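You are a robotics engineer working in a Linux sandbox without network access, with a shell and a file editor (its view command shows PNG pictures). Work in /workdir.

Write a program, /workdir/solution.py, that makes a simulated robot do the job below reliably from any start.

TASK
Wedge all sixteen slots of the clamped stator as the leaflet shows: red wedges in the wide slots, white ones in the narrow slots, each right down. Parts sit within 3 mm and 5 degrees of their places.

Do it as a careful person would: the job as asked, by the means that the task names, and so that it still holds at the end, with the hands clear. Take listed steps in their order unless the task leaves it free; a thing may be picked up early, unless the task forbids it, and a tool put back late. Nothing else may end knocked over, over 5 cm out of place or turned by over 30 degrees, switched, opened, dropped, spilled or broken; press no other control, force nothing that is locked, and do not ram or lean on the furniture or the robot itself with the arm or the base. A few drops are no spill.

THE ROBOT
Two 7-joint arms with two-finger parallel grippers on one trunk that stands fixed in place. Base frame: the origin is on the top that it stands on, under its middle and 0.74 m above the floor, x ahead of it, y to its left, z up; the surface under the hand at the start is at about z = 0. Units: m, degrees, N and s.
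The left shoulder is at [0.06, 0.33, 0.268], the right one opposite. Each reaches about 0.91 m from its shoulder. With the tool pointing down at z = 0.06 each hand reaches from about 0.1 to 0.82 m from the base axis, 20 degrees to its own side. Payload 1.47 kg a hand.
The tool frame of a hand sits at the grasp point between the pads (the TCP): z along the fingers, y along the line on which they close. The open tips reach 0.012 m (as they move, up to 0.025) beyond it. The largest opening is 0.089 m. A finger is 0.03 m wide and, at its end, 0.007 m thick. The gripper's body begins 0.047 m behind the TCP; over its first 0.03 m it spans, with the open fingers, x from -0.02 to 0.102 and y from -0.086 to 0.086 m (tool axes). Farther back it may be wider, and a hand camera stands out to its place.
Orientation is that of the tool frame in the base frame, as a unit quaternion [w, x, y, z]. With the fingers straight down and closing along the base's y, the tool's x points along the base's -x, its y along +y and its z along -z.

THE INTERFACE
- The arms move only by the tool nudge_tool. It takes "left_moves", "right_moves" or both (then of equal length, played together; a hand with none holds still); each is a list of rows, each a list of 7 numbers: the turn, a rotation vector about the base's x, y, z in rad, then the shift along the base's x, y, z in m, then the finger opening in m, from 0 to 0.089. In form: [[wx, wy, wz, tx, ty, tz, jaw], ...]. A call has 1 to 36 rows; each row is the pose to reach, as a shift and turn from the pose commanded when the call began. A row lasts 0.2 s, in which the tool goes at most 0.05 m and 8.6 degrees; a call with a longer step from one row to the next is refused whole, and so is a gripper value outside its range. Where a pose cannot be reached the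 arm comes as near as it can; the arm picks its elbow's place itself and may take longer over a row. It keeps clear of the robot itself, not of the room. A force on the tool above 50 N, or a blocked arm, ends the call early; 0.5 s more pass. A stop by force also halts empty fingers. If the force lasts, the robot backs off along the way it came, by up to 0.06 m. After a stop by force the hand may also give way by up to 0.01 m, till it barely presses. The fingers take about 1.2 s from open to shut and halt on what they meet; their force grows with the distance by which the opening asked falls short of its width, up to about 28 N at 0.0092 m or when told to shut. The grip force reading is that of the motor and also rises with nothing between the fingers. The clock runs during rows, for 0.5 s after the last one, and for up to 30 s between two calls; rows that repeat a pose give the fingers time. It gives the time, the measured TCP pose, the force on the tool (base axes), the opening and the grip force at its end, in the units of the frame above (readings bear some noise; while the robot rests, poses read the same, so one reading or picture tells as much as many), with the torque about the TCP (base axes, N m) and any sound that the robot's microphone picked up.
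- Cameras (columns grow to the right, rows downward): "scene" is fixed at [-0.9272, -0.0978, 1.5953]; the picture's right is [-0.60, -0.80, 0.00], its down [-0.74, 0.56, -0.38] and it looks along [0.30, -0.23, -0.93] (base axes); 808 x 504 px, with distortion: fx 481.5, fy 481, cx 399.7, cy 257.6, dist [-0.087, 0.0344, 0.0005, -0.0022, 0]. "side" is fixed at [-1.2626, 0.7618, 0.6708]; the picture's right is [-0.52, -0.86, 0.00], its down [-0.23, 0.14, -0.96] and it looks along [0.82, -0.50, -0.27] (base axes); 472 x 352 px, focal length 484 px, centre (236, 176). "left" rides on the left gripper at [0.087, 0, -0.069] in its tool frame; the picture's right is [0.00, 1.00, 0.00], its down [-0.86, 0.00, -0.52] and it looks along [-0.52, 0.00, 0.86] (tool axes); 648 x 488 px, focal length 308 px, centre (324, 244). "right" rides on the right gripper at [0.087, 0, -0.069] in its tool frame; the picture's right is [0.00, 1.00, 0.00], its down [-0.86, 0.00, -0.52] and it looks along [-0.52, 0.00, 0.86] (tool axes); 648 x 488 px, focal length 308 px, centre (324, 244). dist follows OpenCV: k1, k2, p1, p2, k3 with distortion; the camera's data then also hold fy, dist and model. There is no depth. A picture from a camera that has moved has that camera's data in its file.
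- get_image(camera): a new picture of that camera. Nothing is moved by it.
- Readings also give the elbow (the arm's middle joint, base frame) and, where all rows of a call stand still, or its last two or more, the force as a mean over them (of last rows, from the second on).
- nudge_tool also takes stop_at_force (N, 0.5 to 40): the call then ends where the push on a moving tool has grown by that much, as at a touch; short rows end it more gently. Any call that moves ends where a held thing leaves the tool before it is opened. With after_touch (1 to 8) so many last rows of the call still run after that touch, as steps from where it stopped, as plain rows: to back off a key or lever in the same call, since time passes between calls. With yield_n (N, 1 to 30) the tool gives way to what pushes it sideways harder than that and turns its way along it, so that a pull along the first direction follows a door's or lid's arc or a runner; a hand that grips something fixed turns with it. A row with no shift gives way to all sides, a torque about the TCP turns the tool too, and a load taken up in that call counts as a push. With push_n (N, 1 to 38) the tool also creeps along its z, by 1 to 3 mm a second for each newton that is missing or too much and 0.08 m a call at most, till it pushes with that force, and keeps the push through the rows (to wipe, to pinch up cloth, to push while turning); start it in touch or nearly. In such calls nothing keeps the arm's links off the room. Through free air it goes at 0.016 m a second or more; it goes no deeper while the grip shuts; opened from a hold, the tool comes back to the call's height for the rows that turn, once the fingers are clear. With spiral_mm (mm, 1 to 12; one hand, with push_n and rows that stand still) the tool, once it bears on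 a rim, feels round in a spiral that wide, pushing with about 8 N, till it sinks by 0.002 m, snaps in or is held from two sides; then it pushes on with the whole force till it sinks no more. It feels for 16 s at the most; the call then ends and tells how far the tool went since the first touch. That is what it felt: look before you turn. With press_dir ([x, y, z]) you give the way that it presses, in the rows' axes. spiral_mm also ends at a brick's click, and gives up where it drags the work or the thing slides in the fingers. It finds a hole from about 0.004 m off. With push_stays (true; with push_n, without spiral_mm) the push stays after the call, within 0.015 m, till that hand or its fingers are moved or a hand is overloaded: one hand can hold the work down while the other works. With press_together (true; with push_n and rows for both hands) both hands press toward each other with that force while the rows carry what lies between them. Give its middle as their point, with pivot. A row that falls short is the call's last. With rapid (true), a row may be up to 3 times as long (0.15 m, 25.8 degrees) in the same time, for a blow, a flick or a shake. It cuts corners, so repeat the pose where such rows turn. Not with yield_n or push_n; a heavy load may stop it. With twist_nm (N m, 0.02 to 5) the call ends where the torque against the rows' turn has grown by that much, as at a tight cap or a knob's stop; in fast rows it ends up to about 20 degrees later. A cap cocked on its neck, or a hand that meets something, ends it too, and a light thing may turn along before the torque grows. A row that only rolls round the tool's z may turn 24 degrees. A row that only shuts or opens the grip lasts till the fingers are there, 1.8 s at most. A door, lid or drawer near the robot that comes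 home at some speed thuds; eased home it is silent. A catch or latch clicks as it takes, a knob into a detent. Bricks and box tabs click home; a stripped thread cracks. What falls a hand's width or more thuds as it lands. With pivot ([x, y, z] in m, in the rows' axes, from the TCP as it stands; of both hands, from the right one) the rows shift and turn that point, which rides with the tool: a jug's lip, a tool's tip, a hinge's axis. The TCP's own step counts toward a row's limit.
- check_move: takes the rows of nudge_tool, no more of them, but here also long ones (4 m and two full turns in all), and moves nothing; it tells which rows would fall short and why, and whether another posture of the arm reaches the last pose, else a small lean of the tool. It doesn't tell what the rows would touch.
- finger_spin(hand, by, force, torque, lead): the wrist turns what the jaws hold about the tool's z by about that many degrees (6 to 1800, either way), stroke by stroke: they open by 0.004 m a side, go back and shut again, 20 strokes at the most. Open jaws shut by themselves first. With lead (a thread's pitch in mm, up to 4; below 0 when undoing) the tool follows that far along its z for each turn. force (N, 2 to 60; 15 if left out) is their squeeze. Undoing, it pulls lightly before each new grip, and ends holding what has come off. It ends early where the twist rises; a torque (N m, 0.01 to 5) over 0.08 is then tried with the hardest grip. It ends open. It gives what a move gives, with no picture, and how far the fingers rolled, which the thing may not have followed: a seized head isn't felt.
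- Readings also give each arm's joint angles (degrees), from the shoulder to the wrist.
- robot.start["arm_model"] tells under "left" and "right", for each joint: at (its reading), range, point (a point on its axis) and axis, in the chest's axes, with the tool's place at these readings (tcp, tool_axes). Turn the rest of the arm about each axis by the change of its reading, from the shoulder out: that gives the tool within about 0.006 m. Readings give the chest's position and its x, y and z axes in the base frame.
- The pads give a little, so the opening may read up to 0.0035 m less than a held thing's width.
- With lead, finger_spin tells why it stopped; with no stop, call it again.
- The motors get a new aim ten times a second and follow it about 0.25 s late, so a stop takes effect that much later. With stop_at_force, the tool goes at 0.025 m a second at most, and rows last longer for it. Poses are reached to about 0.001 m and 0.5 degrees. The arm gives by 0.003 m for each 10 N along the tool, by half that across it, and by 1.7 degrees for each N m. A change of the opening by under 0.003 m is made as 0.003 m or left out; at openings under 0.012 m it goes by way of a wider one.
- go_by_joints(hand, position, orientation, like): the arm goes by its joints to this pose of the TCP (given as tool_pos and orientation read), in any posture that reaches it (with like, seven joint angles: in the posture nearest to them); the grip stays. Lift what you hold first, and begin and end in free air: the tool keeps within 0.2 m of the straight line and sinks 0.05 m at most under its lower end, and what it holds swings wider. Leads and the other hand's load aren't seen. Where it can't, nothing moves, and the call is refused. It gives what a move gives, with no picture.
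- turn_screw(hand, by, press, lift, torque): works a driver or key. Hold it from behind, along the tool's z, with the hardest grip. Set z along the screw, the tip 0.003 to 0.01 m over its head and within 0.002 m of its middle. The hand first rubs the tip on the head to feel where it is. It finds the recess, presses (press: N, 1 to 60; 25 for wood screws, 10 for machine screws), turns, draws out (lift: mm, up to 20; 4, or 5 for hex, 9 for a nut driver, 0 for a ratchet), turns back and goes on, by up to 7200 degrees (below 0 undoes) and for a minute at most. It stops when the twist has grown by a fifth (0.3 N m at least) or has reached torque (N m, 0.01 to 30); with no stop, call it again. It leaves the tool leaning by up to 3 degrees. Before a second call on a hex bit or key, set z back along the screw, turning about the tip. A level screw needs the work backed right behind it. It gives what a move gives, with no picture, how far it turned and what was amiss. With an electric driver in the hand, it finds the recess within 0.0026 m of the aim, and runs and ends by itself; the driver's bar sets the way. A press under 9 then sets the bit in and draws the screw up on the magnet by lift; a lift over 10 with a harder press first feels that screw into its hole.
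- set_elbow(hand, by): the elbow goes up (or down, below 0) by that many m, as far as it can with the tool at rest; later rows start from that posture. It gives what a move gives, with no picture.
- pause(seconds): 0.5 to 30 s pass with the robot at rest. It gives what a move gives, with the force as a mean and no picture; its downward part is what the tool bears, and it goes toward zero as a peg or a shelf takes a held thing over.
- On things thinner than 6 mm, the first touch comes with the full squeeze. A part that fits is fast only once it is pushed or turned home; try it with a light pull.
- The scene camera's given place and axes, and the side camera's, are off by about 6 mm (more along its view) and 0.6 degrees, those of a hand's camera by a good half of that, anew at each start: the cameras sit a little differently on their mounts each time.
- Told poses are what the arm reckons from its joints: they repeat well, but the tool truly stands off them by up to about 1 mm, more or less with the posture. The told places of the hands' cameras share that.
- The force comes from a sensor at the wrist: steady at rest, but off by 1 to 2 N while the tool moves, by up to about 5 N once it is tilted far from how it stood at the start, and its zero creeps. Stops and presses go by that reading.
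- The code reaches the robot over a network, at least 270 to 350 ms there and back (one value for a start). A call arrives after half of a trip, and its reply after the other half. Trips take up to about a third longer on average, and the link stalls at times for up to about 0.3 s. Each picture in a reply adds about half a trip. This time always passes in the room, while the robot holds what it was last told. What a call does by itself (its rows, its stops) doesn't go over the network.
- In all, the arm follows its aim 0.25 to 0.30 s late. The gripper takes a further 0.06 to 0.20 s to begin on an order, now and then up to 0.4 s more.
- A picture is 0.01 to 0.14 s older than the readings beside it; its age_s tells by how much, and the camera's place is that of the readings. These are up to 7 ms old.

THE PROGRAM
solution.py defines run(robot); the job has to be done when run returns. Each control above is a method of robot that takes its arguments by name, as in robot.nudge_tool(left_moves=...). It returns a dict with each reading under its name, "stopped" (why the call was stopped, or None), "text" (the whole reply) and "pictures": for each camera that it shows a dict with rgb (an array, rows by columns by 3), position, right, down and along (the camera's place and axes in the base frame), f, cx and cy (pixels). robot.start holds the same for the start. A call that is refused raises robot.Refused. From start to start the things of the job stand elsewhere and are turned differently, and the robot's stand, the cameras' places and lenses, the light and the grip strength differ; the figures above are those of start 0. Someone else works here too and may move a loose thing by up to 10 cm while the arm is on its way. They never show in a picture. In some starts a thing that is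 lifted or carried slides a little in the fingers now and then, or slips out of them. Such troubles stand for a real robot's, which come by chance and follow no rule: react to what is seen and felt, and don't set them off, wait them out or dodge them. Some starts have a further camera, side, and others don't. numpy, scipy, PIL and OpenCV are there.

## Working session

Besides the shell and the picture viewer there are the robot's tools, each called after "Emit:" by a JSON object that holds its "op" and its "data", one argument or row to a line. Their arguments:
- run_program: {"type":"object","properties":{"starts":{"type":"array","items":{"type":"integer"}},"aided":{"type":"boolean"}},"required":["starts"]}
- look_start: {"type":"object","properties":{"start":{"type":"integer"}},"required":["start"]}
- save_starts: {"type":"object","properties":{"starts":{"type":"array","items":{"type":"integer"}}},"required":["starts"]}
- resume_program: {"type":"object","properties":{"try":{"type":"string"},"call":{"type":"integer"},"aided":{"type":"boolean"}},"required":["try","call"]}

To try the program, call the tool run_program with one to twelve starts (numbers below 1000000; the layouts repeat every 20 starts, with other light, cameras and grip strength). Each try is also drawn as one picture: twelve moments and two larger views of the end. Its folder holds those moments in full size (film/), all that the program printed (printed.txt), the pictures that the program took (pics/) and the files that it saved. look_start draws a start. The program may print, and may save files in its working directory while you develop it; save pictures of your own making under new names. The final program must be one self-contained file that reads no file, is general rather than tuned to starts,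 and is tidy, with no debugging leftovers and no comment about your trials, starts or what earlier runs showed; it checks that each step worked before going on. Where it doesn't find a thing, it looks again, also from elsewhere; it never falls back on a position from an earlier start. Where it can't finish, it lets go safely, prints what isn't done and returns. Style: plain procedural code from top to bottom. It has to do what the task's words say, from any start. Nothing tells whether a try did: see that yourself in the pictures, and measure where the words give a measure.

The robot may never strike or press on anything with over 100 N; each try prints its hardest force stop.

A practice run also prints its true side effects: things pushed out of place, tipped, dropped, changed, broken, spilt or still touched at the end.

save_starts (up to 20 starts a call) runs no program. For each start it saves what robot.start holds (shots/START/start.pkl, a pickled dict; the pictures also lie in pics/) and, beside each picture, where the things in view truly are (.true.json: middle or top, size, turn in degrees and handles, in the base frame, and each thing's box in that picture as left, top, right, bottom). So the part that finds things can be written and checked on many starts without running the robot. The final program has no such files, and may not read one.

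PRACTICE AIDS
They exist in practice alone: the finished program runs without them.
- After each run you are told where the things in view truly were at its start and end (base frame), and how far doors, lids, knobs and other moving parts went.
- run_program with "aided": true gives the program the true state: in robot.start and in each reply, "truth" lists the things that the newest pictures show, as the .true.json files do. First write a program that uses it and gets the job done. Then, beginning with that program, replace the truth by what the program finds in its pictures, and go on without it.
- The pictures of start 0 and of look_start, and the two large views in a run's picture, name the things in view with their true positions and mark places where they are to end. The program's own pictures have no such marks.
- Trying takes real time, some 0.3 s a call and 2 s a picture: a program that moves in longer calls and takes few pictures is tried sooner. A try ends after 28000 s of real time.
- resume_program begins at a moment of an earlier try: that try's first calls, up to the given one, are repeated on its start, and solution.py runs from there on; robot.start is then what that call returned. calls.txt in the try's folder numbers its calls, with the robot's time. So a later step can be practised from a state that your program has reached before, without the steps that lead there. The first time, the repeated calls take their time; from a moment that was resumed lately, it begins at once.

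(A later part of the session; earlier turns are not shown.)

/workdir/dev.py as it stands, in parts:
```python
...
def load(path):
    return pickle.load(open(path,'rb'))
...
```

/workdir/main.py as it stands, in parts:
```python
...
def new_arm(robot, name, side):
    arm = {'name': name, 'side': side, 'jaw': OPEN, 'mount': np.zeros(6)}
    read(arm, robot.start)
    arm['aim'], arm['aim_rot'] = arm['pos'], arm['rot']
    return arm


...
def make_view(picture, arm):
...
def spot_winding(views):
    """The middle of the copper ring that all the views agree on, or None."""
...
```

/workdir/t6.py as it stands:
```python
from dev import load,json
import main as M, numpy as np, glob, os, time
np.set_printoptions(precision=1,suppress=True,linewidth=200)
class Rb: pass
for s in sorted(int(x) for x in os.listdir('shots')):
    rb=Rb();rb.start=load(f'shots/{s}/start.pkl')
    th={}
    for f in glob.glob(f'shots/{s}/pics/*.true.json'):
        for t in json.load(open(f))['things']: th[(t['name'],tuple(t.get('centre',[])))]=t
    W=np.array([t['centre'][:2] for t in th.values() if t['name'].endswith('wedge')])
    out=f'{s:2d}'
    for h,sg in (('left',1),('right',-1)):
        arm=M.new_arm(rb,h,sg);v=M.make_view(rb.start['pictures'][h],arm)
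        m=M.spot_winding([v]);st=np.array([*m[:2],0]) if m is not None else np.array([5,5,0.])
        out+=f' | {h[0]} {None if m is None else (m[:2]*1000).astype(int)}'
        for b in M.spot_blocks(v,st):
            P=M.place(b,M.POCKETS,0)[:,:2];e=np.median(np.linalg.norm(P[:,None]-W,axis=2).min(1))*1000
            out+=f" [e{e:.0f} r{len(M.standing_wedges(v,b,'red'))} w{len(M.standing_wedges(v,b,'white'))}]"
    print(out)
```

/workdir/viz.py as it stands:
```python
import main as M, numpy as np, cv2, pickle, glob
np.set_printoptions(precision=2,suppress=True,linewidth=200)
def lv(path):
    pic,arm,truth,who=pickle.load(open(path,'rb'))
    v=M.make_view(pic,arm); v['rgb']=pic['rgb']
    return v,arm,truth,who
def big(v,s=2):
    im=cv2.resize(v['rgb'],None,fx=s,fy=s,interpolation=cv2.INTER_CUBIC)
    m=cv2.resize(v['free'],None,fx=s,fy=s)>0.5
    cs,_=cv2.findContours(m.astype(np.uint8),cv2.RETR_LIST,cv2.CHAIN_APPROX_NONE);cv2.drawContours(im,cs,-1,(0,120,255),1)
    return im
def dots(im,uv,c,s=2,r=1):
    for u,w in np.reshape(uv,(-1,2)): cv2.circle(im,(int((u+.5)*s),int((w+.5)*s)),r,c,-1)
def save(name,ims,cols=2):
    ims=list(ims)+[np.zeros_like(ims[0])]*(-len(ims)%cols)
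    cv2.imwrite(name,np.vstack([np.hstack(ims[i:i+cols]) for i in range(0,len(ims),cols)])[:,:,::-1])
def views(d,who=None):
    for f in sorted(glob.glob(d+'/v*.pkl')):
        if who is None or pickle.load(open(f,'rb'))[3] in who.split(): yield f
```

```bash
cd /workdir && head -120 runs/009_start0/log.txt | cut -c1-220; cat dev.py; ls shots/0 shots/0/pics
```

```text
1 2.3 nudge l travel<survey<find_stator [0.36, 0.1597, 0.2998] F [0.0, -0.9, 1.4] w 0.0888 [30, -2, -8, 107, 10, 102, -158]  
2 image left survey<find_stator
3 4.9 nudge r travel<survey<find_stator [0.3605, -0.16, 0.2996] F [0.2, 0.4, 0.0] w 0.0888 [70, -4, -47, 108, 8, 102, -156]  
4 image right survey<find_stator
       spot_winding -> [ 0.276 -0.09   0.078]
5 8.4 nudge r travel<park [0.2696, -0.3606, 0.2997] F [-0.2, 0.2, -0.1] w 0.0888 [46, -68, -28, 144, -27, 99, -149]  
6 11.7 nudge l travel<calibrate [0.3109, -0.0901, 0.15] F [0.0, -0.5, 1.9] w 0.0888 [43, 23, 6, 100, 20, 77, -138]  
7 image left calibrate
      fit grey [276.1107 -87.971    0.0739  71.8512] 0.99
      fit grey [276.1107 -87.971    0.0738  71.8513] 0.99
8 14.5 nudge l travel<calibrate [0.2962, -0.088, 0.1403] F [0.1, 0.0, 0.2] w 0.0888 [54, 8, 6, 122, 0, 49, -118]  
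9 image left calibrate
      fit grey [275.2853 -88.2138   0.0243  71.6395] 0.94
10 18.8 nudge l travel<calibrate [0.2838, -0.07, 0.19] F [-0.3, -0.3, -0.1] w 0.0888 [53, 0, 7, 123, 0, 56, -54]  
11 image left calibrate
      fit grey [275.3484 -89.8963   0.0292  72.0547] 0.98
12 21.7 nudge l travel<calibrate [0.2751, -0.0545, 0.1501] F [-0.2, 0.4, 0.1] w 0.0888 [64, -9, -4, 150, 47, 19, -72]  
13 image left calibrate
      fit grey [275.7832 -89.2699   0.0558  72.1885] 0.99
14 25.0 nudge l travel<calibrate [0.2621, -0.075, 0.1399] F [0.3, 0.2, -0.2] w 0.0888 [52, 3, 11, 128, -1, 48, 19]  
15 image left calibrate
      fit grey [276.7442 -90.821    0.0345  71.9783] 0.96
16 28.0 nudge l travel<calibrate [0.2772, -0.0709, 0.1396] F [0.1, -0.3, 0.0] w 0.0888 [48, 4, 12, 127, -1, 48, -27]  
17 image left calibrate
      fit grey [275.4682 -90.3975   0.0416  71.8694] 0.97
      calibrated [276.509  -89.0602  -0.04    70.1113] [-1.377   0.5205  2.0297  0.0937  0.143   0.1095]
18 33.7 nudge l travel<survey<find_block [0.3363, 0.0711, 0.3006] F [-0.1, -0.5, 1.7] w 0.0888 [39, 0, -7, 104, 16, 100, -148]  
19 image left survey<find_block
      fit warm [244.4959 131.46    86.46     0.    ] 0.4
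      fit warm [ 251.4116 -251.4139   68.0014    0.    ] 0.69
       standing_wedges -> []
20 36.8 nudge l travel<survey<find_block [0.3965, 0.1517, 0.3] F [-0.3, -0.7, 1.4] w 0.0888 [32, 4, -12, 99, 11, 104, -159]  
21 image left survey<find_block
      fit warm [243.6674 133.155   85.6292   0.    ] 0.79
      fit warm [ 255.7852 -216.5204   93.8442    0.    ] 0.18
       standing_wedges -> [0, 1, 2, 3, 4, 5, 6, 7]
       find_block -> (array([0.2437, 0.1332, 1.4944]), [0, 1, 2, 3, 4, 5, 6, 7])
22 42.2 nudge l travel<take_wedge [0.2959, 0.1099, 0.1001] F [-0.1, -0.6, 0.4] w 0.0176 [33, -16, 9, 156, 4, 39, -54]  
23 image left take_wedge
      fit warm [243.5144 130.6241  86.5207   0.    ] 0.74
       standing_wedges -> [0, 1, 2, 3, 4, 5, 6, 7]
24 44.2 nudge l take_wedge<wedge_slots [0.2959, 0.1085, 0.0835] F [-0.1, -0.1, 0.6] w 0.0176 [33, -12, 10, 157, 4, 35, -53]  
25 46.3 nudge l take_wedge<wedge_slots [0.2961, 0.1082, 0.0621] F [-0.5, 0.1, 0.3] w 0.0176 [33, -8, 10, 158, 3, 30, -53]  
26 48.3 nudge l take_wedge<wedge_slots [0.296, 0.1084, 0.062] F [-0.6, 0.1, 0.4] w 0.0027 [33, -8, 10, 158, 3, 30, -53]  
27 50.0 nudge l take_wedge<wedge_slots [0.2965, 0.1083, 0.0926] F [-0.3, -0.5, 0.1] w 0.0027 [33, -14, 10, 156, 4, 37, -53]  
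       take_wedge -> True
28 54.0 nudge l travel<insert_wedge [0.3133, -0.0814, 0.14] F [-0.2, -0.3, 0.0] w 0.0027 [37, 9, 21, 121, -4, 49, -17]  
29 image left insert_wedge
      truth [('wide', [0.313, -0.083, 0.104], -79.0, 0)]
      fit grey [276.5634 -89.0599  -0.04    70.1113] 0.9
30 55.8 nudge l insert_wedge<wedge_slots [0.3136, -0.0815, 0.1356] F [-0.4, -0.2, 0.1] w 0.0027 [37, 9, 21, 122, -4, 48, -17]  
31 58.5 nudge l insert_wedge<wedge_slots [0.3128, -0.0817, 0.1122] F [0.0, -0.7, 0.3] w 0.0027 [38, 12, 20, 123, -6, 45, -16]  
32 60.4 nudge l insert_wedge<wedge_slots [0.3128, -0.0817, 0.1121] F [0.1, -0.7, 0.2] w 0.0128 [38, 12, 20, 123, -6, 45, -16]  
33 61.8 nudge l insert_wedge<wedge_slots [0.3132, -0.0818, 0.1356] F [-0.4, -0.3, 0.4] w 0.0128 [37, 9, 21, 122, -4, 48, -17]  
       insert_wedge -> True
34 63.3 nudge l press_home<wedge_slots [0.3087, -0.0827, 0.1356] F [-0.1, -0.1, 0.3] w 0.0 [37, 9, 21, 122, -4, 48, -16]  
35 66.5 nudge l press_home<wedge_slots [0.3086, -0.083, 0.1021] F [-0.2, 0.0, 1.7] w 0.0 [38, 13, 21, 124, -6, 43, -15] stopped in row 12 (left hand): the force on the tool changed by as much as was asked; the commanded 
       press_home -> True
36 70.6 nudge l travel<take_wedge [0.2984, 0.146, 0.1001] F [-0.2, -0.1, -0.2] w 0.0181 [30, -20, 7, 160, 4, 39, -59]  
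37 image left take_wedge
      fit warm [243.5538 130.7048  86.4568   0.    ] 0.68
       standing_wedges -> [1, 2, 3, 4, 5, 6, 7]
38 72.7 nudge l take_wedge<wedge_slots [0.2983, 0.1467, 0.0832] F [-0.3, 0.1, 0.0] w 0.0181 [30, -17, 8, 161, 4, 35, -59]  
39 74.8 nudge l take_wedge<wedge_slots [0.2993, 0.1461, 0.0619] F [-0.2, -0.2, 0.3] w 0.0181 [30, -13, 8, 162, 3, 30, -58]  
40 76.9 nudge l take_wedge<wedge_slots [0.2992, 0.1462, 0.0619] F [-0.8, -0.2, 0.4] w 0.0027 [30, -13, 8, 162, 3, 30, -58]  
41 78.5 nudge l take_wedge<wedge_slots [0.2986, 0.1465, 0.0921] F [-0.2, -0.1, 0.2] w 0.0027 [30, -19, 7, 161, 4, 37, -59]  
       take_wedge -> True
42 83.6 nudge l travel<insert_wedge [0.2839, -0.0522, 0.1399] F [-0.8, 0.0, 0.4] w 0.0027 [49, 1, 10, 130, 0, 47, -131]  
43 image left insert_wedge
      truth [('wide', [0.282, -0.052, 0.104], 169.0, 0)]
      fit grey [276.188  -88.902   -0.04    70.1113] 0.96
44 85.4 nudge l insert_wedge<wedge_slots [0.2836, -0.0521, 0.1347] F [-0.2, 0.0, 0.3] w 0.0027 [49, 2, 10, 131, 0, 46, -131]  
45 88.1 nudge l insert_wedge<wedge_slots [0.2837, -0.0528, 0.112] F [0.1, -0.2, 0.1] w 0.0027 [49, 4, 10, 132, -1, 42, -130]  
46 89.9 nudge l insert_wedge<wedge_slots [0.2837, -0.0528, 0.112] F [0.0, 0.0, 0.0] w 0.0128 [49, 4, 10, 132, -1, 42, -130]  
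47 91.7 nudge l insert_wedge<wedge_slots [0.2839, -0.0526, 0.1359] F [-0.1, 0.0, 0.3] w 0.0128 [49, 2, 10, 130, 0, 46, -131]  
       insert_wedge -> True
48 93.2 nudge l press_home<wedge_slots [0.2828, -0.0572, 0.1359] F [0.1, -0.3, 0.3] w 0.0 [49, 2, 10, 130, 0, 47, -130]  
49 96.4 nudge l press_home<wedge_slots [0.2835, -0.0579, 0.1024] F [-0.2, 0.0, 1.5] w 0.0 [49, 6, 11, 131, -2, 41, -129] stopped in row 12 (left hand): the force on the tool changed by as much as was asked; the commanded
       press_home -> True
50 101.5 nudge l travel<take_wedge [0.2604, 0.1105, 0.0994] F [-0.3, 0.2, 0.3] w 0.0181 [34, -21, 14, 161, 8, 40, -51]  
51 image left take_wedge
      fit warm [243.9612 130.5142  86.4745   0.    ] 0.78
       standing_wedges -> [2, 3, 4, 5, 6, 7]
52 103.3 nudge l take_wedge<wedge_slots [0.2604, 0.1104, 0.084] F [-0.3, -0.1, 0.6] w 0.0181 [34, -18, 14, 162, 7, 36, -51]  
53 105.5 nudge l take_wedge<wedge_slots [0.2604, 0.1105, 0.0614] F [-0.4, -0.1, 0.3] w 0.0181 [33, -14, 15, 163, 7, 30, -50]  
54 107.5 nudge l take_wedge<wedge_slots [0.2604, 0.1105, 0.0614] F [-0.5, -0.1, 0.3] w 0.0027 [33, -14, 15, 163, 7, 30, -50]  
55 109.2 nudge l take_wedge<wedge_slots [0.2605, 0.1103, 0.0922] F [-0.5, 0.1, 0.1] w 0.0027 [34, -20, 14, 162, 8, 38, -51]  
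       take_wedge -> True
56 113.6 nudge l travel<insert_wedge [0.2696, -0.0526, 0.1393] F [-0.2, 0.2, 0.2] w 0.0027 [47, 0, 14, 131, 0, 47, -106]  
57 image left insert_wedge
      truth [('wide', [0.19, 0.114, 0.026], -94.0, 4), ('wide', [0.268, -0.053, 0.104], -169.0, 0)]
      fit grey [276.4663 -89.2201  -0.04    70.1113] 0.94
58 115.5 nudge l insert_wedge<wedge_slots [0.2697, -0.0525, 0.1349] F [-0.4, 0.0, 0.2] w 0.0027 [47, 1, 14, 132, 0, 46, -106]  
59 118.2 nudge l insert_wedge<wedge_slots [0.2695, -0.053, 0.111] F [-0.1, -0.4, 0.0] w 0.0027 [46, 3, 14, 133, -1, 42, -105]  
60 119.9 nudge l insert_wedge<wedge_slots [0.2695, -0.053, 0.1109] F [0.1, -0.4, 0.0] w 0.0128 [46, 3, 14, 133, -1, 42, -105]  
61 121.6 nudge l insert_wedge<wedge_slots [0.2699, -0.053, 0.1355] F [0.2, -0.2, 0.4] w 0.0128 [46, 1, 14, 132, 0, 46, -106]  
       insert_wedge -> True
62 123.1 nudge l press_home<wedge_slots [0.2698, -0.0572, 0.1354] F [0.2, -0.1, 0.3] w 0.0 [46, 1, 14, 131, -1, 46, -106]  
63 126.2 nudge l press_home<wedge_slots [0.2704, -0.0578, 0.1024] F [-0.2, 0.2, 1.2] w 0.0 [46, 5, 14, 133, -2, 41, -105] stopped in row 11 (left hand): the force on the tool changed by as much as was asked; the commande
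       press_home -> True
64 130.7 nudge l travel<take_wedge [0.2632, 0.1488, 0.0998] F [0.0, 0.2, 0.3] w 0.0181 [31, -28, 11, 166, 8, 41, -57]  
65 image left take_wedge
      truth [('wide', [0.19, 0.114, 0.026], -94.0, 4)]
      fit warm [244.361  130.1653  86.6549   0.    ] 0.77
       standing_wedges -> [3, 4, 5, 6, 7]
66 132.4 nudge l take_wedge<wedge_slots [0.2634, 0.1486, 0.0836] F [0.0, -0.2, -0.1] w 0.0181 [31, -24, 12, 166, 8, 37, -57]  
67 134.5 nudge l take_wedge<wedge_slots [0.2632, 0.1483, 0.0613] F [0.0, -0.1, 0.5] w 0.0181 [31, -19, 12, 168, 8, 31, -57]  
68 136.6 nudge l take_wedge<wedge_slots [0.2632, 0.1483, 0.0614] F [-0.1, -0.1, 0.5] w 0.0027 [31, -19, 12, 168, 8, 31, -57]  
69 138.2 nudge l take_wedge<wedge_slots [0.2636, 0.1481, 0.0927] F [-0.3, -0.3, 0.2] w 0.0027 [31, -26, 11, 166, 8, 39, -57]  
       take_wedge -> True
70 142.3 nudge l travel<insert_wedge [0.2391, -0.0818, 0.1393] F [-0.2, -0.1, 0.5] w 0.0027 [38, 3, 28, 129, -2, 48, -33]  
71 image left insert_wedge
      truth [('wide', [0.19, 0.114, 0.026], -94.0, 4), ('wide', [0.238, -0.082, 0.104], -101.0, 0)]
      fit grey [276.5372 -89.417   -0.04    70.1113] 0.87
72 144.2 nudge l insert_wedge<wedge_slots [0.2397, -0.0825, 0.1344] F [-0.1, -0.1, 0.1] w 0.0027 [38, 4, 28, 129, -2, 47, -32]  
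73 146.9 nudge l insert_wedge<wedge_slots [0.2395, -0.0821, 0.1114] F [-0.3, -0.1, 0.2] w 0.0027 [38, 6, 28, 130, -4, 43, -31]  
74 148.6 nudge l insert_wedge<wedge_slots [0.2395, -0.0821, 0.1116] F [-0.1, -0.2, 0.2] w 0.0128 [38, 6, 28, 130, -4, 43, -31]  
75 150.2 nudge l insert_wedge<wedge_slots [0.24, -0.0825, 0.1354] F [-0.1, 0.2, 0.3] w 0.0128 [38, 4, 28, 129, -2, 47, -32]  
       insert_wedge -> True
76 151.7 nudge l press_home<wedge_slots [0.2447, -0.0829, 0.1354] F [-0.3, 0.1, 0.2] w 0.0 [38, 4, 28, 128, -3, 47, -33]  
import numpy as np, cv2, pickle, json
def load(path):
    return pickle.load(open(path,'rb'))
def proj(pic,P):
    d=np.asarray(P,float)-pic['position']
    z=d@pic['along']
    return np.stack([pic['cx']+pic['f']*(d@pic['right'])/z, pic['cy']+pic['f']*(d@pic['down'])/z],-1)
def ray(pic,u,v):
    return pic['along']+pic['right']*(u-pic['cx'])/pic['f']+pic['down']*(v-pic['cy'])/pic['f']
def onz(pic,u,v,z):
    r=ray(pic,u,v); return pic['position']+r*(z-pic['position'][2])/r[2]
def ortho(pic,c,z,half,res):
    n=int(2*half/res)
    g=(np.arange(n)-(n-1)/2)*res
    X,Y=np.meshgrid(c[0]+g,c[1]+g,indexing='ij')
    uv=proj(pic,np.stack([X,Y,np.full_like(X,z)],-1)).astype(np.float32)
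    return cv2.remap(pic['rgb'],uv[...,0]-0.5,uv[...,1]-0.5,cv2.INTER_CUBIC)
def save(name,im):
    cv2.imwrite(name,np.ascontiguousarray(im[:,:,::-1] if im.ndim==3 else im))
def tri(obs):
    A=np.zeros((3,3));b=np.zeros(3)
    for pic,u,v in obs:
        r=ray(pic,u,v);r/=np.linalg.norm(r);M=np.eye(3)-np.outer(r,r);A+=M;b+=M@pic['position']
    return np.linalg.solve(A,b)
shots/0:
pics
start.pkl

shots/0/pics:
000_left.json
000_left.png
000_left.true.json
000_right.json
000_right.png
000_right.true.json
000_scene.json
000_scene.png
000_scene.true.json
000_side.json
000_side.png
000_side.true.json
```

View /workdir/start0/pics/000_scene.png

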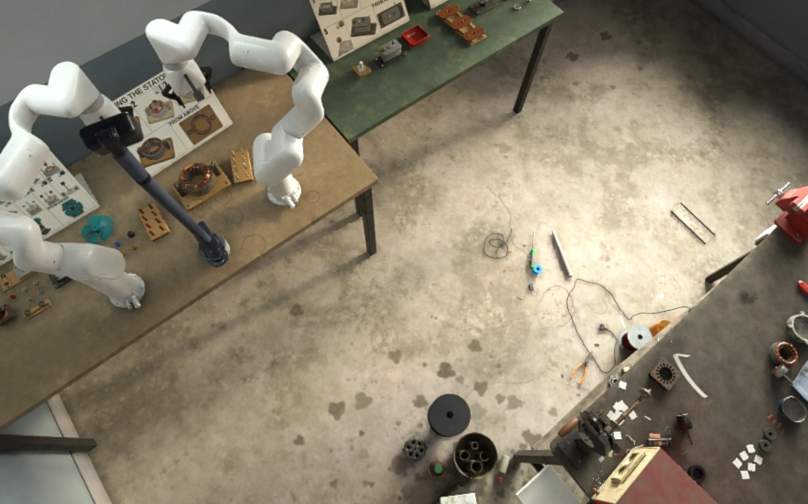

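```bash
cd /workdir && cat > t9.py <<'E'
from viz import *
fs=list(views('runs/009_start0','take_wedge'))
print(fs)
ims=[lv(fs[i])[0]['rgb'] for i in (0,5,8,13)]
ims=[cv2.resize(i,None,fx=1.3,fy=1.3,interpolation=cv2.INTER_CUBIC) for i in ims]
save('view/a.png',ims)
E
python3 t9.py
```

```text
['runs/009_start0/v0023.pkl', 'runs/009_start0/v0037.pkl', 'runs/009_start0/v0051.pkl', 'runs/009_start0/v0065.pkl', 'runs/009_start0/v0079.pkl', 'runs/009_start0/v0093.pkl', 'runs/009_start0/v0107.pkl', 'runs/009_start0/v0121.pkl', 'runs/009_start0/v0150.pkl', 'runs/009_start0/v0164.pkl', 'runs/009_start0/v0178.pkl', 'runs/009_start0/v0192.pkl', 'runs/009_start0/v0206.pkl', 'runs/009_start0/v0220.pkl', 'runs/009_start0/v0224.pkl', 'runs/009_start0/v0228.pkl', 'runs/009_start0/v0232.pkl', 'runs/009_start0/v0236.pkl', 'runs/009_start0/v0240.pkl', 'runs/009_start0/v0244.pkl', 'runs/009_start0/v0248.pkl', 'runs/009_start0/v0252.pkl', 'runs/009_start0/v0260.pkl', 'runs/009_start0/v0264.pkl', 'runs/009_start0/v0268.pkl', 'runs/009_start0/v0272.pkl', 'runs/009_start0/v0276.pkl', 'runs/009_start0/v0280.pkl', 'runs/009_start0/v0284.pkl']
```

View /workdir/view/a.png

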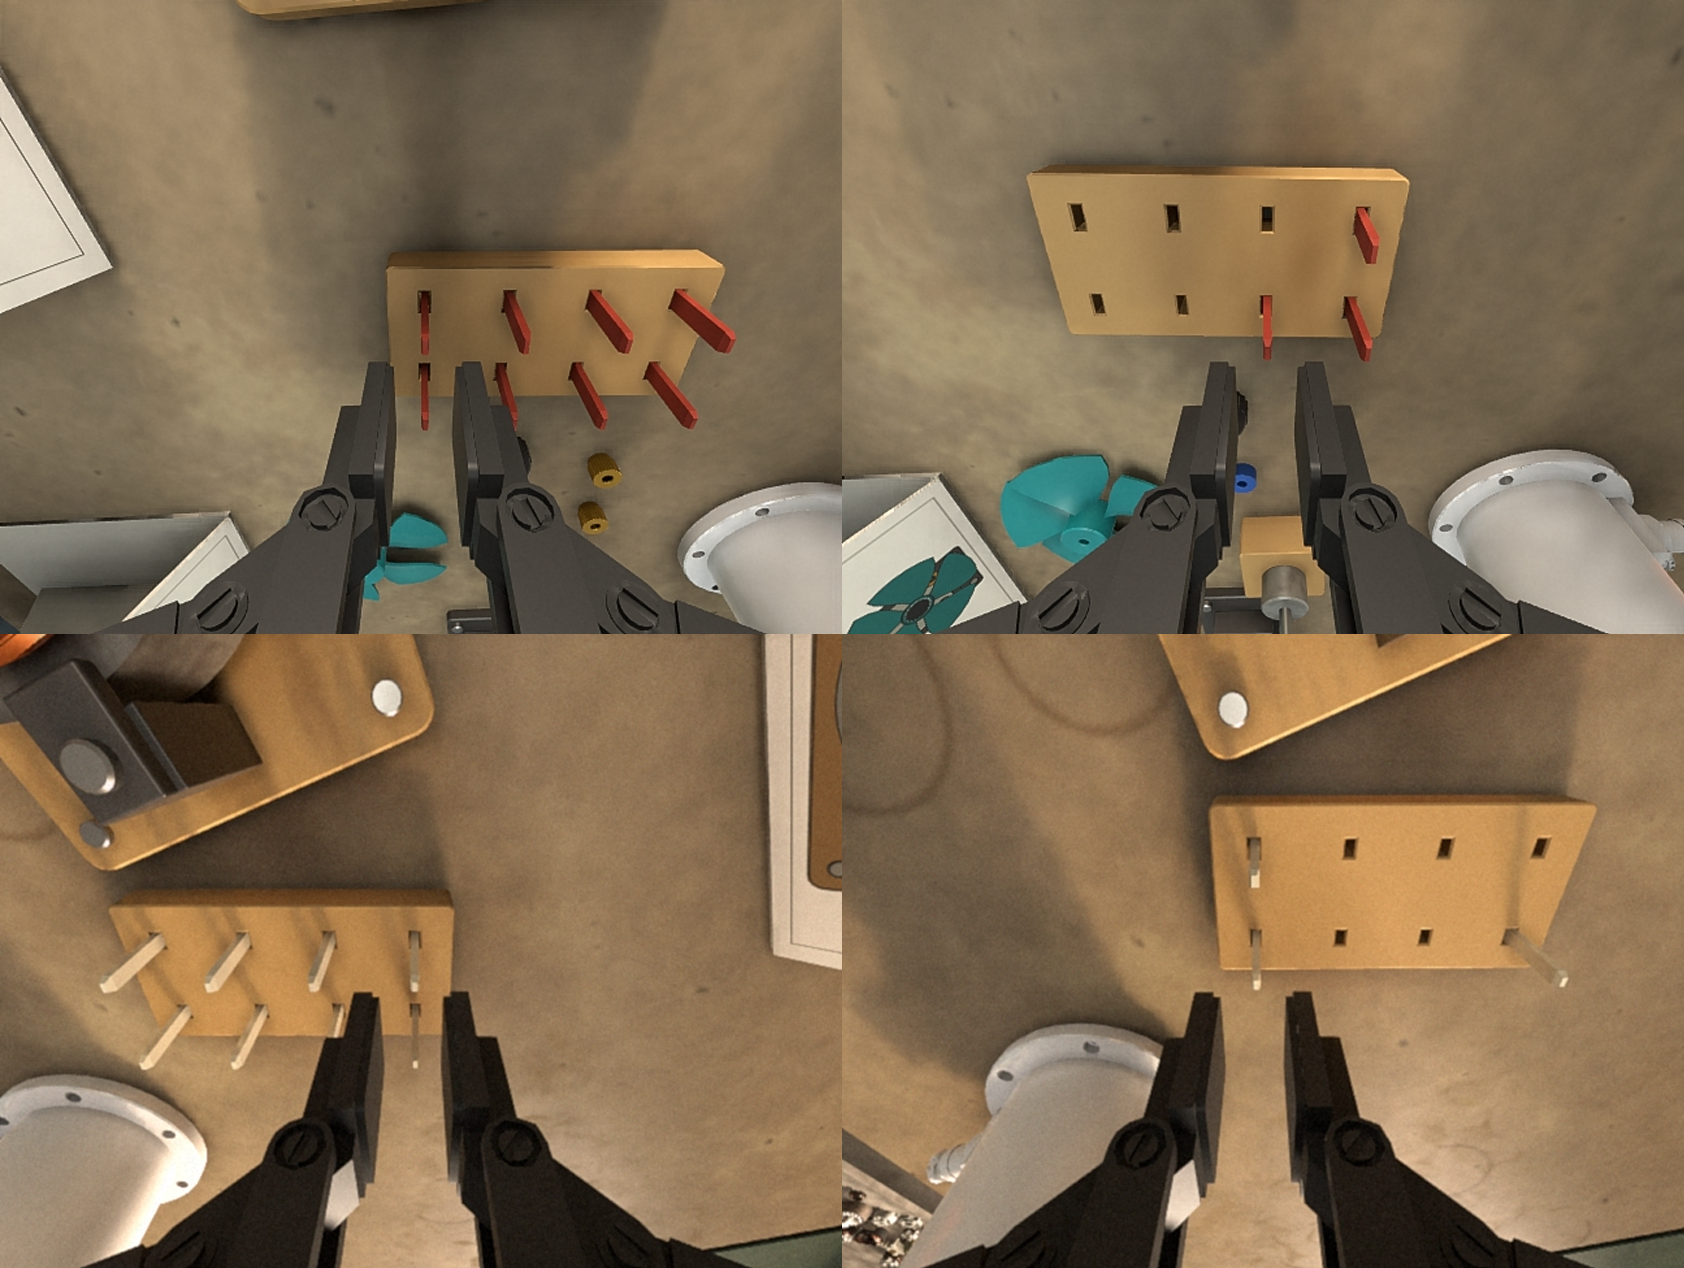

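```bash
cd /workdir && cat > t10.py <<'E'
from dev import load,json
import main as M, numpy as np, glob, os
np.set_printoptions(precision=2,suppress=True,linewidth=200)
class Rb: pass
st=load('shots/0/start.pkl'); print({k:[ (j['range']) for j in v['joints']] if isinstance(v,dict) and 'joints' in v else v for k,v in st['arm_model'].items()})
L={}
for s in sorted(int(x) for x in os.listdir('shots')):
    th=L.setdefault(s%20,{})
    for f in glob.glob(f'shots/{s}/pics/*.true.json'):
        for t in json.load(open(f))['things']: th[(t['name'],tuple(t.get('centre',[])))]=t
print(sorted({t['name'] for th in L.values() for t in th.values()}))
for t in L[0].values():
    if 'wedge'!=t['name'][-5:]: print({k:v for k,v in t.items() if k!='box'})
for s,th in L.items():
    rb=Rb();rb.start=load(f'shots/{s}/start.pkl')
    vs=[M.make_view(rb.start['pictures'][h],M.new_arm(rb,h,sg)) for h,sg in (('left',1),('right',-1))]
    m=[M.spot_winding([v]) for v in vs]; m=[a for a in m if a is not None]
    out=f'{s:2d} st {m[0][:2] if m else None}'
    for nm in ('wide','narrow'):
        W=np.array([t['centre'][:2] for t in th.values() if t['name'].endswith('wedge') and t['name'].startswith(nm)])
        Y=[t['yaw'] for t in th.values() if t['name'].endswith('wedge') and t['name'].startswith(nm)]
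        if len(W): out+=f" | {nm} {W.mean(0)} y{np.median(Y):.0f} L{np.linalg.norm(W-[.06,.33],axis=1).min():.2f} R{np.linalg.norm(W-[.06,-.33],axis=1).min():.2f}"
    for t in th.values():
        if 'leaflet' in t['name']: out+=f" lf {t.get('centre')} {t.get('yaw')}"
    print(out)
E
python3 t10.py
```

```text
{'left': {'at': [39.63, -15.56, 7.68, 107.74, 2.01, 87.63, -133.06], 'range': [[-175.0, 175.0], [-116.0, 118.0], [-175.0, 175.0], [-3.0, 181.0], [-175.0, 175.0], [-95.0, 178.0], [-175.0, 175.0]], 'point': [[0.06, 0.33, 0.0], [0.06, 0.33, 0.0], [-0.0005, 0.3801, 0.2823], [0.0336, 0.3427, 0.2963], [0.2674, 0.0885, 0.3598], [0.2674, 0.0885, 0.3598], [0.3194, 0.033, 0.2628]], 'axis': [[0.0, 0.0, -1.0], [0.6378, 0.7702, 0.0], [0.2066, -0.171, -0.9634], [0.7312, 0.6812, 0.0358], [-0.6822, 0.7301, 0.0405], [0.7307, 0.6827, 0.0008], [-0.0012, 0.0001, 1.0]], 'slides': [False, False, False, False, False, False, False], 'tcp': [0.3196, 0.033, 0.1131], 'tool_axes': [[-1.0, 0.0, -0.0012], [0.0, 1.0, -0.0001], [0.0012, -0.0001, -1.0]]}, 'right': {'at': [61.4, -44.74, -23.84, 125.5, -16.62, 96.53, -137.92], 'range': [[-175.0, 175.0], [-116.0, 118.0], [-175.0, 175.0], [-3.0, 181.0], [-175.0, 175.0], [-95.0, 178.0], [-175.0, 175.0]], 'point': [[0.06, -0.33, 0.0], [0.06, -0.33, 0.0], [-0.0387, -0.5111, 0.2081], [-0.0038, -0.4913, 0.2419], [0.2576, -0.2853, 0.354], [0.2576, -0.2853, 0.354], [0.3139, -0.2345, 0.2568]], 'axis': [[0.0, 0.0, 1.0], [-0.878, 0.4786, 0.0], [-0.3369, -0.6181, 0.7103], [-0.6657, 0.6898, 0.2845], [0.7377, 0.6658, 0.1117], [-0.67, 0.7423, 0.0002], [-0.0016, -0.0012, -1.0]], 'slides': [False, False, False, False, False, False, False], 'tcp': [0.3136, -0.2346, 0.107], 'tool_axes': [[-1.0, 0.0002, 0.0016], [0.0002, 1.0, -0.0012], [-0.0016, -0.0012, -1.0]]}}
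['drive collar', 'fan impeller', 'fan motor leaflet', 'motor rotor', 'narrow wedge', 'narrow wedge block', 'rotor block', 'small thumb nut', 'spinner nut', 'stator leaflet', 'wide wedge', 'wide wedge block']
{'name': 'stator leaflet', 'centre': [0.541, -0.116, 0.133], 'size': [0.42, 0.193, 0.265], 'yaw': -86.0, 'tilt': 0, 'foot_top_z': [0.0, 0.265]}
{'name': 'wide wedge block', 'centre': [0.242, 0.13, 0.009], 'size': [0.07, 0.14, 0.018], 'yaw': -94.0, 'tilt': 0, 'foot_top_z': [0.0, 0.018]}
{'name': 'narrow wedge block', 'centre': [0.251, -0.253, 0.009], 'size': [0.07, 0.14, 0.018], 'yaw': -112.0, 'tilt': 0, 'foot_top_z': [0.0, 0.018]}
{'name': 'spinner nut', 'centre': [0.252, 0.222, 0.012], 'size': [0.024, 0.024, 0.023], 'yaw': -90.0, 'tilt': 0, 'foot_top_z': [0.0, 0.023]}
{'name': 'fan impeller', 'centre': [0.352, 0.315, 0.011], 'size': [0.12, 0.12, 0.022], 'yaw': -90.0, 'tilt': 0, 'foot_top_z': [0.0, 0.022]}
{'name': 'narrow wedge block', 'centre': [0.25, -0.253, 0.009], 'size': [0.07, 0.14, 0.018], 'yaw': -112.0, 'tilt': 0, 'foot_top_z': [0.0, 0.018]}
 0 st [ 0.28 -0.09] | wide [0.24 0.13] y-94 L0.22 R0.46 | narrow [ 0.26 -0.25] y-112 L0.57 R0.15 lf [0.541, -0.116, 0.133] -86.0
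 1 st [ 0.27 -0.04] | wide [0.3  0.15] y-109 L0.24 R0.52 | narrow [ 0.22 -0.24] y-127 L0.55 R0.15 lf [0.462, -0.157, 0.133] -89.0
 2 st [ 0.27 -0.04] | wide [0.26 0.14] y-117 L0.27 R0.49 | narrow [ 0.24 -0.2 ] y-83 L0.56 R0.23 lf [0.509, -0.143, 0.133] -88.0
 3 st [ 0.32 -0.04] | wide [0.28 0.11] y-89 L0.29 R0.46 | narrow [ 0.28 -0.22] y-109 L0.55 R0.23 lf [0.572, -0.011, 0.133] -82.0
 4 st None | wide [0.21 0.26] y-117 L0.11 R0.58 lf [0.444, 0.109, 0.133] -103.0
 5 st [0.32 0.01] | wide [0.24 0.2 ] y-79 L0.20 R0.53 | narrow [ 0.38 -0.18] y-86 L0.56 R0.30 lf [0.597, -0.04, 0.133] -85.0 lf [0.597, -0.039, 0.133] -85.0
 6 st [0.32 0.01] | wide [0.32 0.19] y-99 L0.23 R0.56 lf [0.553, 0.013, 0.133] -82.0
 7 st [0.33 0.01] | wide [0.28 0.22] y-78 L0.20 R0.55 | narrow [ 0.23 -0.15] y-98 L0.46 R0.23 lf [0.524, -0.1, 0.133] -91.0
 8 st None | wide [0.25 0.18] y-83 L0.19 R0.51 | narrow [ 0.32 -0.17] y-66 L0.55 R0.29 lf [0.546, 0.065, 0.133] -86.0
 9 st [ 0.33 -0.04] | wide [0.22 0.11] y-126 L0.25 R0.44 | narrow [ 0.33 -0.23] y-71 L0.59 R0.23 lf [0.532, 0.036, 0.133] -95.0
10 st [ 0.32 -0.09] | wide [0.34 0.09] y-108 L0.32 R0.48 | narrow [ 0.29 -0.29] y-75 L0.64 R0.18 lf [0.577, -0.103, 0.133] -95.0
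11 st [0.33 0.06] | wide [0.2  0.24] y-71 L0.12 R0.54 | narrow [ 0.27 -0.11] y-101 L0.44 R0.26
12 st [0.32 0.01] | wide [0.33 0.21] y-76 L0.24 R0.56 | narrow [ 0.26 -0.18] y-85 L0.52 R0.20 lf [0.558, 0.016, 0.133] -97.0
13 st [0.33 0.01] | wide [0.32 0.22] y-71 L0.23 R0.56 | narrow [ 0.28 -0.18] y-65 L0.53 R0.22
14 st None | wide [0.21 0.23] y-103 L0.12 R0.56 | narrow [ 0.24 -0.21] y-94 L0.53 R0.16
15 st [0.33 0.06] | wide [0.35 0.23] y-74 L0.25 R0.59 | narrow [ 0.28 -0.15] y-106 L0.50 R0.26 lf [0.562, 0.114, 0.133] -86.0
16 st [0.32 0.01] | wide [0.24 0.2 ] y-91 L0.17 R0.52 | narrow [ 0.21 -0.16] y-86 L0.49 R0.17 lf [0.544, 0.063, 0.133] -101.0
17 st [0.32 0.06] | wide [0.27 0.23] y-60 L0.20 R0.57 | narrow [ 0.38 -0.14] y-113 L0.51 R0.33 lf [0.585, 0.052, 0.133] -88.0 lf [0.585, 0.053, 0.133] -88.0 lf [0.583, 0.63, 0.133] -90.0
18 st [ 0.33 -0.09] | wide [0.28 0.11] y-82 L0.27 R0.44 | narrow [ 0.3  -0.27] y-115 L0.59 R0.19 lf [0.577, -0.129, 0.133] -96.0
19 st [ 0.28 -0.04] | wide [0.28 0.12] y-91 L0.25 R0.46 | narrow [ 0.28 -0.22] y-87 L0.57 R0.22 lf [0.512, -0.036, 0.133] -77.0
```

```bash
cd /workdir && grep -E "nudge r.*take_wedge" runs/009_start0/log.txt | cut -c1-200 | awk 'NR%2==0' | head -40; sed -n 1,40p lib1.py
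```

```text
151 311.4 nudge r take_wedge<wedge_slots [0.3082, -0.2558, 0.0839] F [0.0, 0.6, -0.2] w 0.0176 [30, -28, -17, 169, -12, 39, -43]  
153 315.6 nudge r take_wedge<wedge_slots [0.308, -0.2561, 0.0621] F [-0.4, 0.3, -0.4] w 0.0027 [30, -23, -17, 170, -13, 32, -43]  
163 337.7 nudge r travel<take_wedge [0.26, -0.279, 0.1006] F [-0.4, 0.4, -0.4] w 0.0181 [24, -49, -14, 177, -13, 52, -45]  
166 341.9 nudge r take_wedge<wedge_slots [0.2595, -0.2777, 0.0617] F [0.1, 0.2, -1.0] w 0.0181 [24, -39, -15, 180, -15, 39, -44]  
168 345.6 nudge r take_wedge<wedge_slots [0.2597, -0.2775, 0.0921] F [-0.2, 0.4, -0.9] w 0.0027 [25, -47, -15, 177, -14, 49, -43]  
179 369.1 nudge r take_wedge<wedge_slots [0.2736, -0.2429, 0.0842] F [-0.2, 0.6, -0.5] w 0.0181 [30, -36, -11, 174, -10, 42, -39]  
181 373.2 nudge r take_wedge<wedge_slots [0.2733, -0.2423, 0.0621] F [-0.2, 0.5, -0.6] w 0.0027 [30, -30, -11, 175, -10, 35, -39]  
191 395.4 nudge r travel<take_wedge [0.2255, -0.2649, 0.1003] F [0.0, 0.4, -0.3] w 0.0181 [38, -64, -24, 181, -24, 63, -30]  
194 399.5 nudge r take_wedge<wedge_slots [0.226, -0.2646, 0.0615] F [0.0, 0.7, -0.7] w 0.0181 [58, -71, -61, 181, -61, 71, -8]  
196 403.1 nudge r take_wedge<wedge_slots [0.2259, -0.2645, 0.0927] F [-0.3, 0.6, -0.7] w 0.0027 [59, -77, -52, 178, -52, 78, -9]  
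207 425.0 nudge r take_wedge<wedge_slots [0.2404, -0.2289, 0.0841] F [-0.3, 0.5, -0.4] w 0.0181 [70, -61, -53, 174, -51, 64, -3]  
209 429.1 nudge r take_wedge<wedge_slots [0.2401, -0.2291, 0.0619] F [-0.2, 0.3, -0.3] w 0.0027 [70, -56, -59, 176, -57, 58, -1]  
219 451.0 nudge r travel<take_wedge [0.1929, -0.2511, 0.1001] F [-0.5, 0.5, -0.4] w 0.0181 [70, -96, -53, 181, -53, 95, 2]  
227 475.9 nudge r travel<take_wedge [0.1929, -0.2495, 0.1] F [-0.3, 0.7, -0.2] w 0.0185 [71, -94, -53, 180, -53, 94, 3]  
235 500.8 nudge r travel<take_wedge [0.1929, -0.2494, 0.1007] F [-0.3, 0.2, -0.3] w 0.0181 [71, -95, -53, 180, -53, 94, 3]  
243 525.8 nudge r travel<take_wedge [0.1931, -0.2497, 0.1001] F [-0.4, 0.4, 0.0] w 0.0181 [71, -95, -53, 180, -53, 94, 3]  
251 550.6 nudge r travel<take_wedge [0.1952, -0.2505, 0.0997] F [-0.5, 0.5, -0.1] w 0.0181 [71, -95, -54, 180, -54, 94, 2]  
254 554.2 nudge r take_wedge<wedge_slots [0.1937, -0.2504, 0.0766] F [-0.8, 0.8, -0.1] w 0.0181 [78, -115, -72, 181, -71, 115, 11]  right hand out of reach, approached as far as the arm can: row 3 (ro
256 557.7 nudge r take_wedge<wedge_slots [0.1937, -0.2504, 0.0766] F [-0.8, 0.7, -0.1] w 0.0181 [78, -115, -72, 181, -71, 115, 11]  
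263 582.2 nudge r travel<take_wedge [0.1937, -0.25, 0.1039] F [-0.3, 0.6, 0.2] w 0.0176 [71, -95, -52, 180, -52, 95, 3]  
271 607.1 nudge r travel<take_wedge [0.1936, -0.2495, 0.102] F [-0.4, 0.3, -0.2] w 0.0176 [71, -94, -53, 180, -52, 94, 3]  
279 631.8 nudge r travel<take_wedge [0.193, -0.2499, 0.1008] F [-0.5, 0.3, 0.0] w 0.0181 [71, -95, -53, 180, -53, 94, 3]  
285 646.2 nudge r take_wedge<wedge_slots [0.2938, -0.2912, 0.0844] F [-0.6, 0.9, 0.1] w 0.0176 [77, -95, -73, 165, -74, 99, -4]  
287 650.1 nudge r take_wedge<wedge_slots [0.2935, -0.2916, 0.0623] F [-0.7, 0.7, 0.0] w 0.0027 [76, -95, -79, 167, -80, 97, -5]  
import numpy as np, cv2, pickle
from scipy.spatial.transform import Rotation as Rot
np.set_printoptions(precision=4, suppress=True, linewidth=200)
DOWN = np.diag([-1.0, 1.0, -1.0])
S = {}
def pose(hand):
    r = S['last']
    w, x, y, z = r[hand + '_orientation']
    return np.array(r[hand + '_tool_pos']), Rot.from_quat([x, y, z, w]).as_matrix()
def init(robot):
    S['last'] = robot.start
    for h in ('left', 'right'):
        S[h] = pose(h)
def orient(yaw=0, pitch=0):
    return Rot.from_euler('z', yaw, degrees=True).as_matrix() @ Rot.from_euler('y', pitch, degrees=True).as_matrix() @ DOWN
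def goto(robot, hand, p, R, jaw, step=0.03, hold=1, **kw):
    p0, R0 = S[hand]
    d = np.array(p) - p0
    w = Rot.from_matrix(R @ R0.T).as_rotvec()
    n = int(max(1, np.ceil(np.linalg.norm(d) / step), np.ceil(np.degrees(np.linalg.norm(w)) / 8)))
    rows = [list(w * k / n) + list(d * k / n) + [jaw] for k in range(1, n + 1)]
    rows += [rows[-1]] * hold
    S['last'] = r = robot.nudge_tool(**{hand + '_moves': [[float(v) for v in r] for r in rows]}, **kw)
    S[hand] = (np.array(p, float), R)
    if r['stopped'] or 'push_n' in kw:
        S[hand] = pose(hand)
    return r
def snap(robot, cam, name):
    r = robot.get_image(camera=cam)
    pic = r['pictures'][cam]
    pickle.dump((pic, {k: v for k, v in S['last'].items() if k != 'pictures'}, S.get(cam), r.get('truth')), open(name + '.pkl', 'wb'))
    cv2.imwrite(name + '.png', pic['rgb'][:, :, ::-1])
    return pic
def rep(h, tag=''):
    r = S['last']; p, R = pose(h); pc, Rc = S[h]
    print(tag, 'told-cmd', (p - pc) * 1000, np.degrees(Rot.from_matrix(R @ Rc.T).as_rotvec()).round(2), 'p', p, 'F', r[h + '_ft_force'], 'T', r[h + '_wrist_torque'], 'w', r[h + '_width'], r[h + '_gripper_force'], r['stopped'], r['clock'])
```

```bash
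cd /workdir && cat > t11.py <<'E'
from dev import load,json
import numpy as np, glob, os
np.set_printoptions(precision=2,suppress=True,linewidth=200)
L={}
for s in sorted(int(x) for x in os.listdir('shots')):
    th=L.setdefault(s%20,{})
    for f in glob.glob(f'shots/{s}/pics/*.true.json'):
        for t in json.load(open(f))['things']: th.setdefault(t['name'],[]).append(t)
for s,th in L.items():
    out=f'{s:2d}'
    for n in ('wide wedge block','narrow wedge block','motor rotor','rotor block','fan motor leaflet','fan impeller'):
        if n in th: t=th[n][0]; out+=f" | {n[:9]} {np.array(t['centre'][:2])} {t['yaw']:.0f}"+(str(t['size']) if s==17 else '')
    print(out)
E
python3 t11.py; grep -o "motor rotor[^;]*;" -r runs/*/*.txt | head -3; ls runs/009_start0 | grep -v "^v0"
```

```text
 0 | wide wedg [0.24 0.13] -94 | narrow we [ 0.25 -0.25] -112 | fan impel [0.35 0.32] -90
 1 | wide wedg [0.3  0.15] -109 | narrow we [ 0.22 -0.23] -127
 2 | wide wedg [0.21 0.16] -117 | narrow we [ 0.19 -0.23] -83 | motor rot [0.23 0.41] -90 | fan impel [0.35 0.36] -90
 3 | wide wedg [0.25 0.1 ] -89 | narrow we [ 0.25 -0.21] -109 | motor rot [0.28 0.41] -90 | fan impel [0.4  0.36] -90
 4 | wide wedg [0.21 0.26] -117 | narrow we [ 0.18 -0.14] -117 | motor rot [0.17 0.51] -90 | fan impel [0.3  0.47] -90
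 5 | wide wedg [0.2  0.19] -79 | narrow we [ 0.39 -0.18] -86 | motor rot [0.28 0.46] -90 | rotor blo [0.28 0.46] -90 | fan impel [0.4  0.41] -90
 6 | wide wedg [0.31 0.19] -99 | motor rot [0.28 0.46] -90 | rotor blo [0.28 0.46] -90 | fan impel [0.4  0.41] -90
 7 | wide wedg [0.29 0.22] -78 | fan impel [0.4  0.41] -90
 8 | wide wedg [0.24 0.18] -83 | narrow we [ 0.29 -0.18] -66
 9 | wide wedg [0.18 0.13] -126 | narrow we [ 0.33 -0.23] -71 | fan impel [0.4  0.36] -90
10 | wide wedg [0.31 0.1 ] -108 | narrow we [ 0.29 -0.29] -75 | fan impel [0.4  0.32] -90
11
12 | wide wedg [0.33 0.21] -76 | narrow we [ 0.26 -0.18] -85
13 | wide wedg [0.32 0.22] -71
14
15 | wide wedg [0.35 0.23] -74 | narrow we [ 0.24 -0.14] -106
16 | wide wedg [0.24 0.2 ] -91 | motor rot [0.28 0.46] -90 | fan impel [0.4  0.41] -90
17 | wide wedg [0.23 0.21] -60[0.07, 0.14, 0.018] | narrow we [ 0.38 -0.14] -113[0.07, 0.14, 0.018] | motor rot [0.28 0.51] -90[0.03, 0.03, 0.127] | rotor blo [0.28 0.51] -90[0.056, 0.056, 0.026] | fan motor [0.58 0.63] -90[0.42, 0.193, 0.265] | fan impel [0.4  0.47] -90[0.12, 0.12, 0.022]
18 | wide wedg [0.28 0.11] -82 | narrow we [ 0.3  -0.27] -115
19 | wide wedg [0.28 0.12] -91 | narrow we [ 0.24 -0.22] -87
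calls.txt
film
film.png
log.txt
pics
printed.txt
solution.py
truth.pkl
```

```bash
cd /workdir && python3 t6.py 2>&1 | cut -c1-150; python3 - <<'E'
from dev import *
import os
ss=sorted(int(x) for x in os.listdir('shots'))[:36]
ims=[cv2.resize(load(f'shots/{s}/start.pkl')['pictures']['left']['rgb'],(280,211),interpolation=cv2.INTER_AREA) for s in ss]
save('view/a.png',np.vstack([np.hstack(ims[i:i+6]) for i in range(0,36,6)]))
E
```

```text
 0 | l [276 -88] [e3 r8 w0] [e2 r0 w2] | r [270 -94] [e8 r6 w0] [e6 r0 w4]
 1 | l None [e139 r1 w3] [e1 r7 w0] | r [274 -40]
 2 | l [274 -42] | r None [e142 r1 w4]
 3 | l [324 -38] | r [322 -42]
 4 | l None | r None [e230 r1 w3]
 5 | l None | r [324   8] [e1 r0 w8]
 6 | l [320  14] [e4 r7 w0] | r None [e184 r1 w3] [e134 r1 w3]
 7 | l [328  12] [e3 r6 w0] | r [324  12] [e2 r6 w0]
 8 | l None | r None
 9 | l [328 -42] | r [322 -40] [e4 r0 w8]
10 | l None [e352 r1 w0] | r [324 -92] [e2 r0 w8]
11 | l [328  62] [e4 r0 w0] | r None [e140 r1 w3]
12 | l None [e1 r6 w0] | r [324   6]
13 | l None | r [330  12] [e5 r0 w7] [e6 r8 w0]
14 | l None | r None [e163 r0 w2]
15 | l [328  64] [e1 r8 w0] | r [326  58] [e6 r8 w0]
16 | l [322   6] | r [322  10]
17 | l [320  56] | r [324  58] [e3 r0 w3]
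18 | l [328 -90] | r [322 -90] [e4 r0 w1] [e6 r8 w0]
19 | l [276 -38] [e4 r6 w0] | r None
20 | l None | r [270 -94] [e5 r0 w7]
21 | l None | r [276 -38]
23 | l [328 -42] | r [322 -44]
25 | l [326  14] | r [326   8] [e1 r0 w7]
27 | l [330   6] | r [326  14] [e4 r6 w0]
29 | l [328 -42] [e8 r0 w0] | r [326 -44] [e3 r0 w7]
30 | l None | r None
32 | l None | r None
33 | l [322   8] [e4 r0 w0] | r [328  12] [e6 r0 w7]
35 | l [328  64] | r [318  62]
36 | l [326  16] | r [324  12]
37 | l None [e196 r1 w2] | r None [e8 r0 w5]
38 | l [324 -92] | r [320 -86] [e3 r0 w8]
40 | l [688  14] | r None [e131 r0 w1]
45 | l None | r [326  14] [e4 r0 w7]
49 | l [330 -40] | r None
52 | l [318   4] | r [330   4]
53 | l [328  10] [e3 r8 w0] [e4 r0 w0] | r [320  10] [e4 r0 w7]
57 | l None | r [326  62] [e5 r0 w2]
58 | l [322 -86] | r [324 -92] [e2 r0 w1]
```

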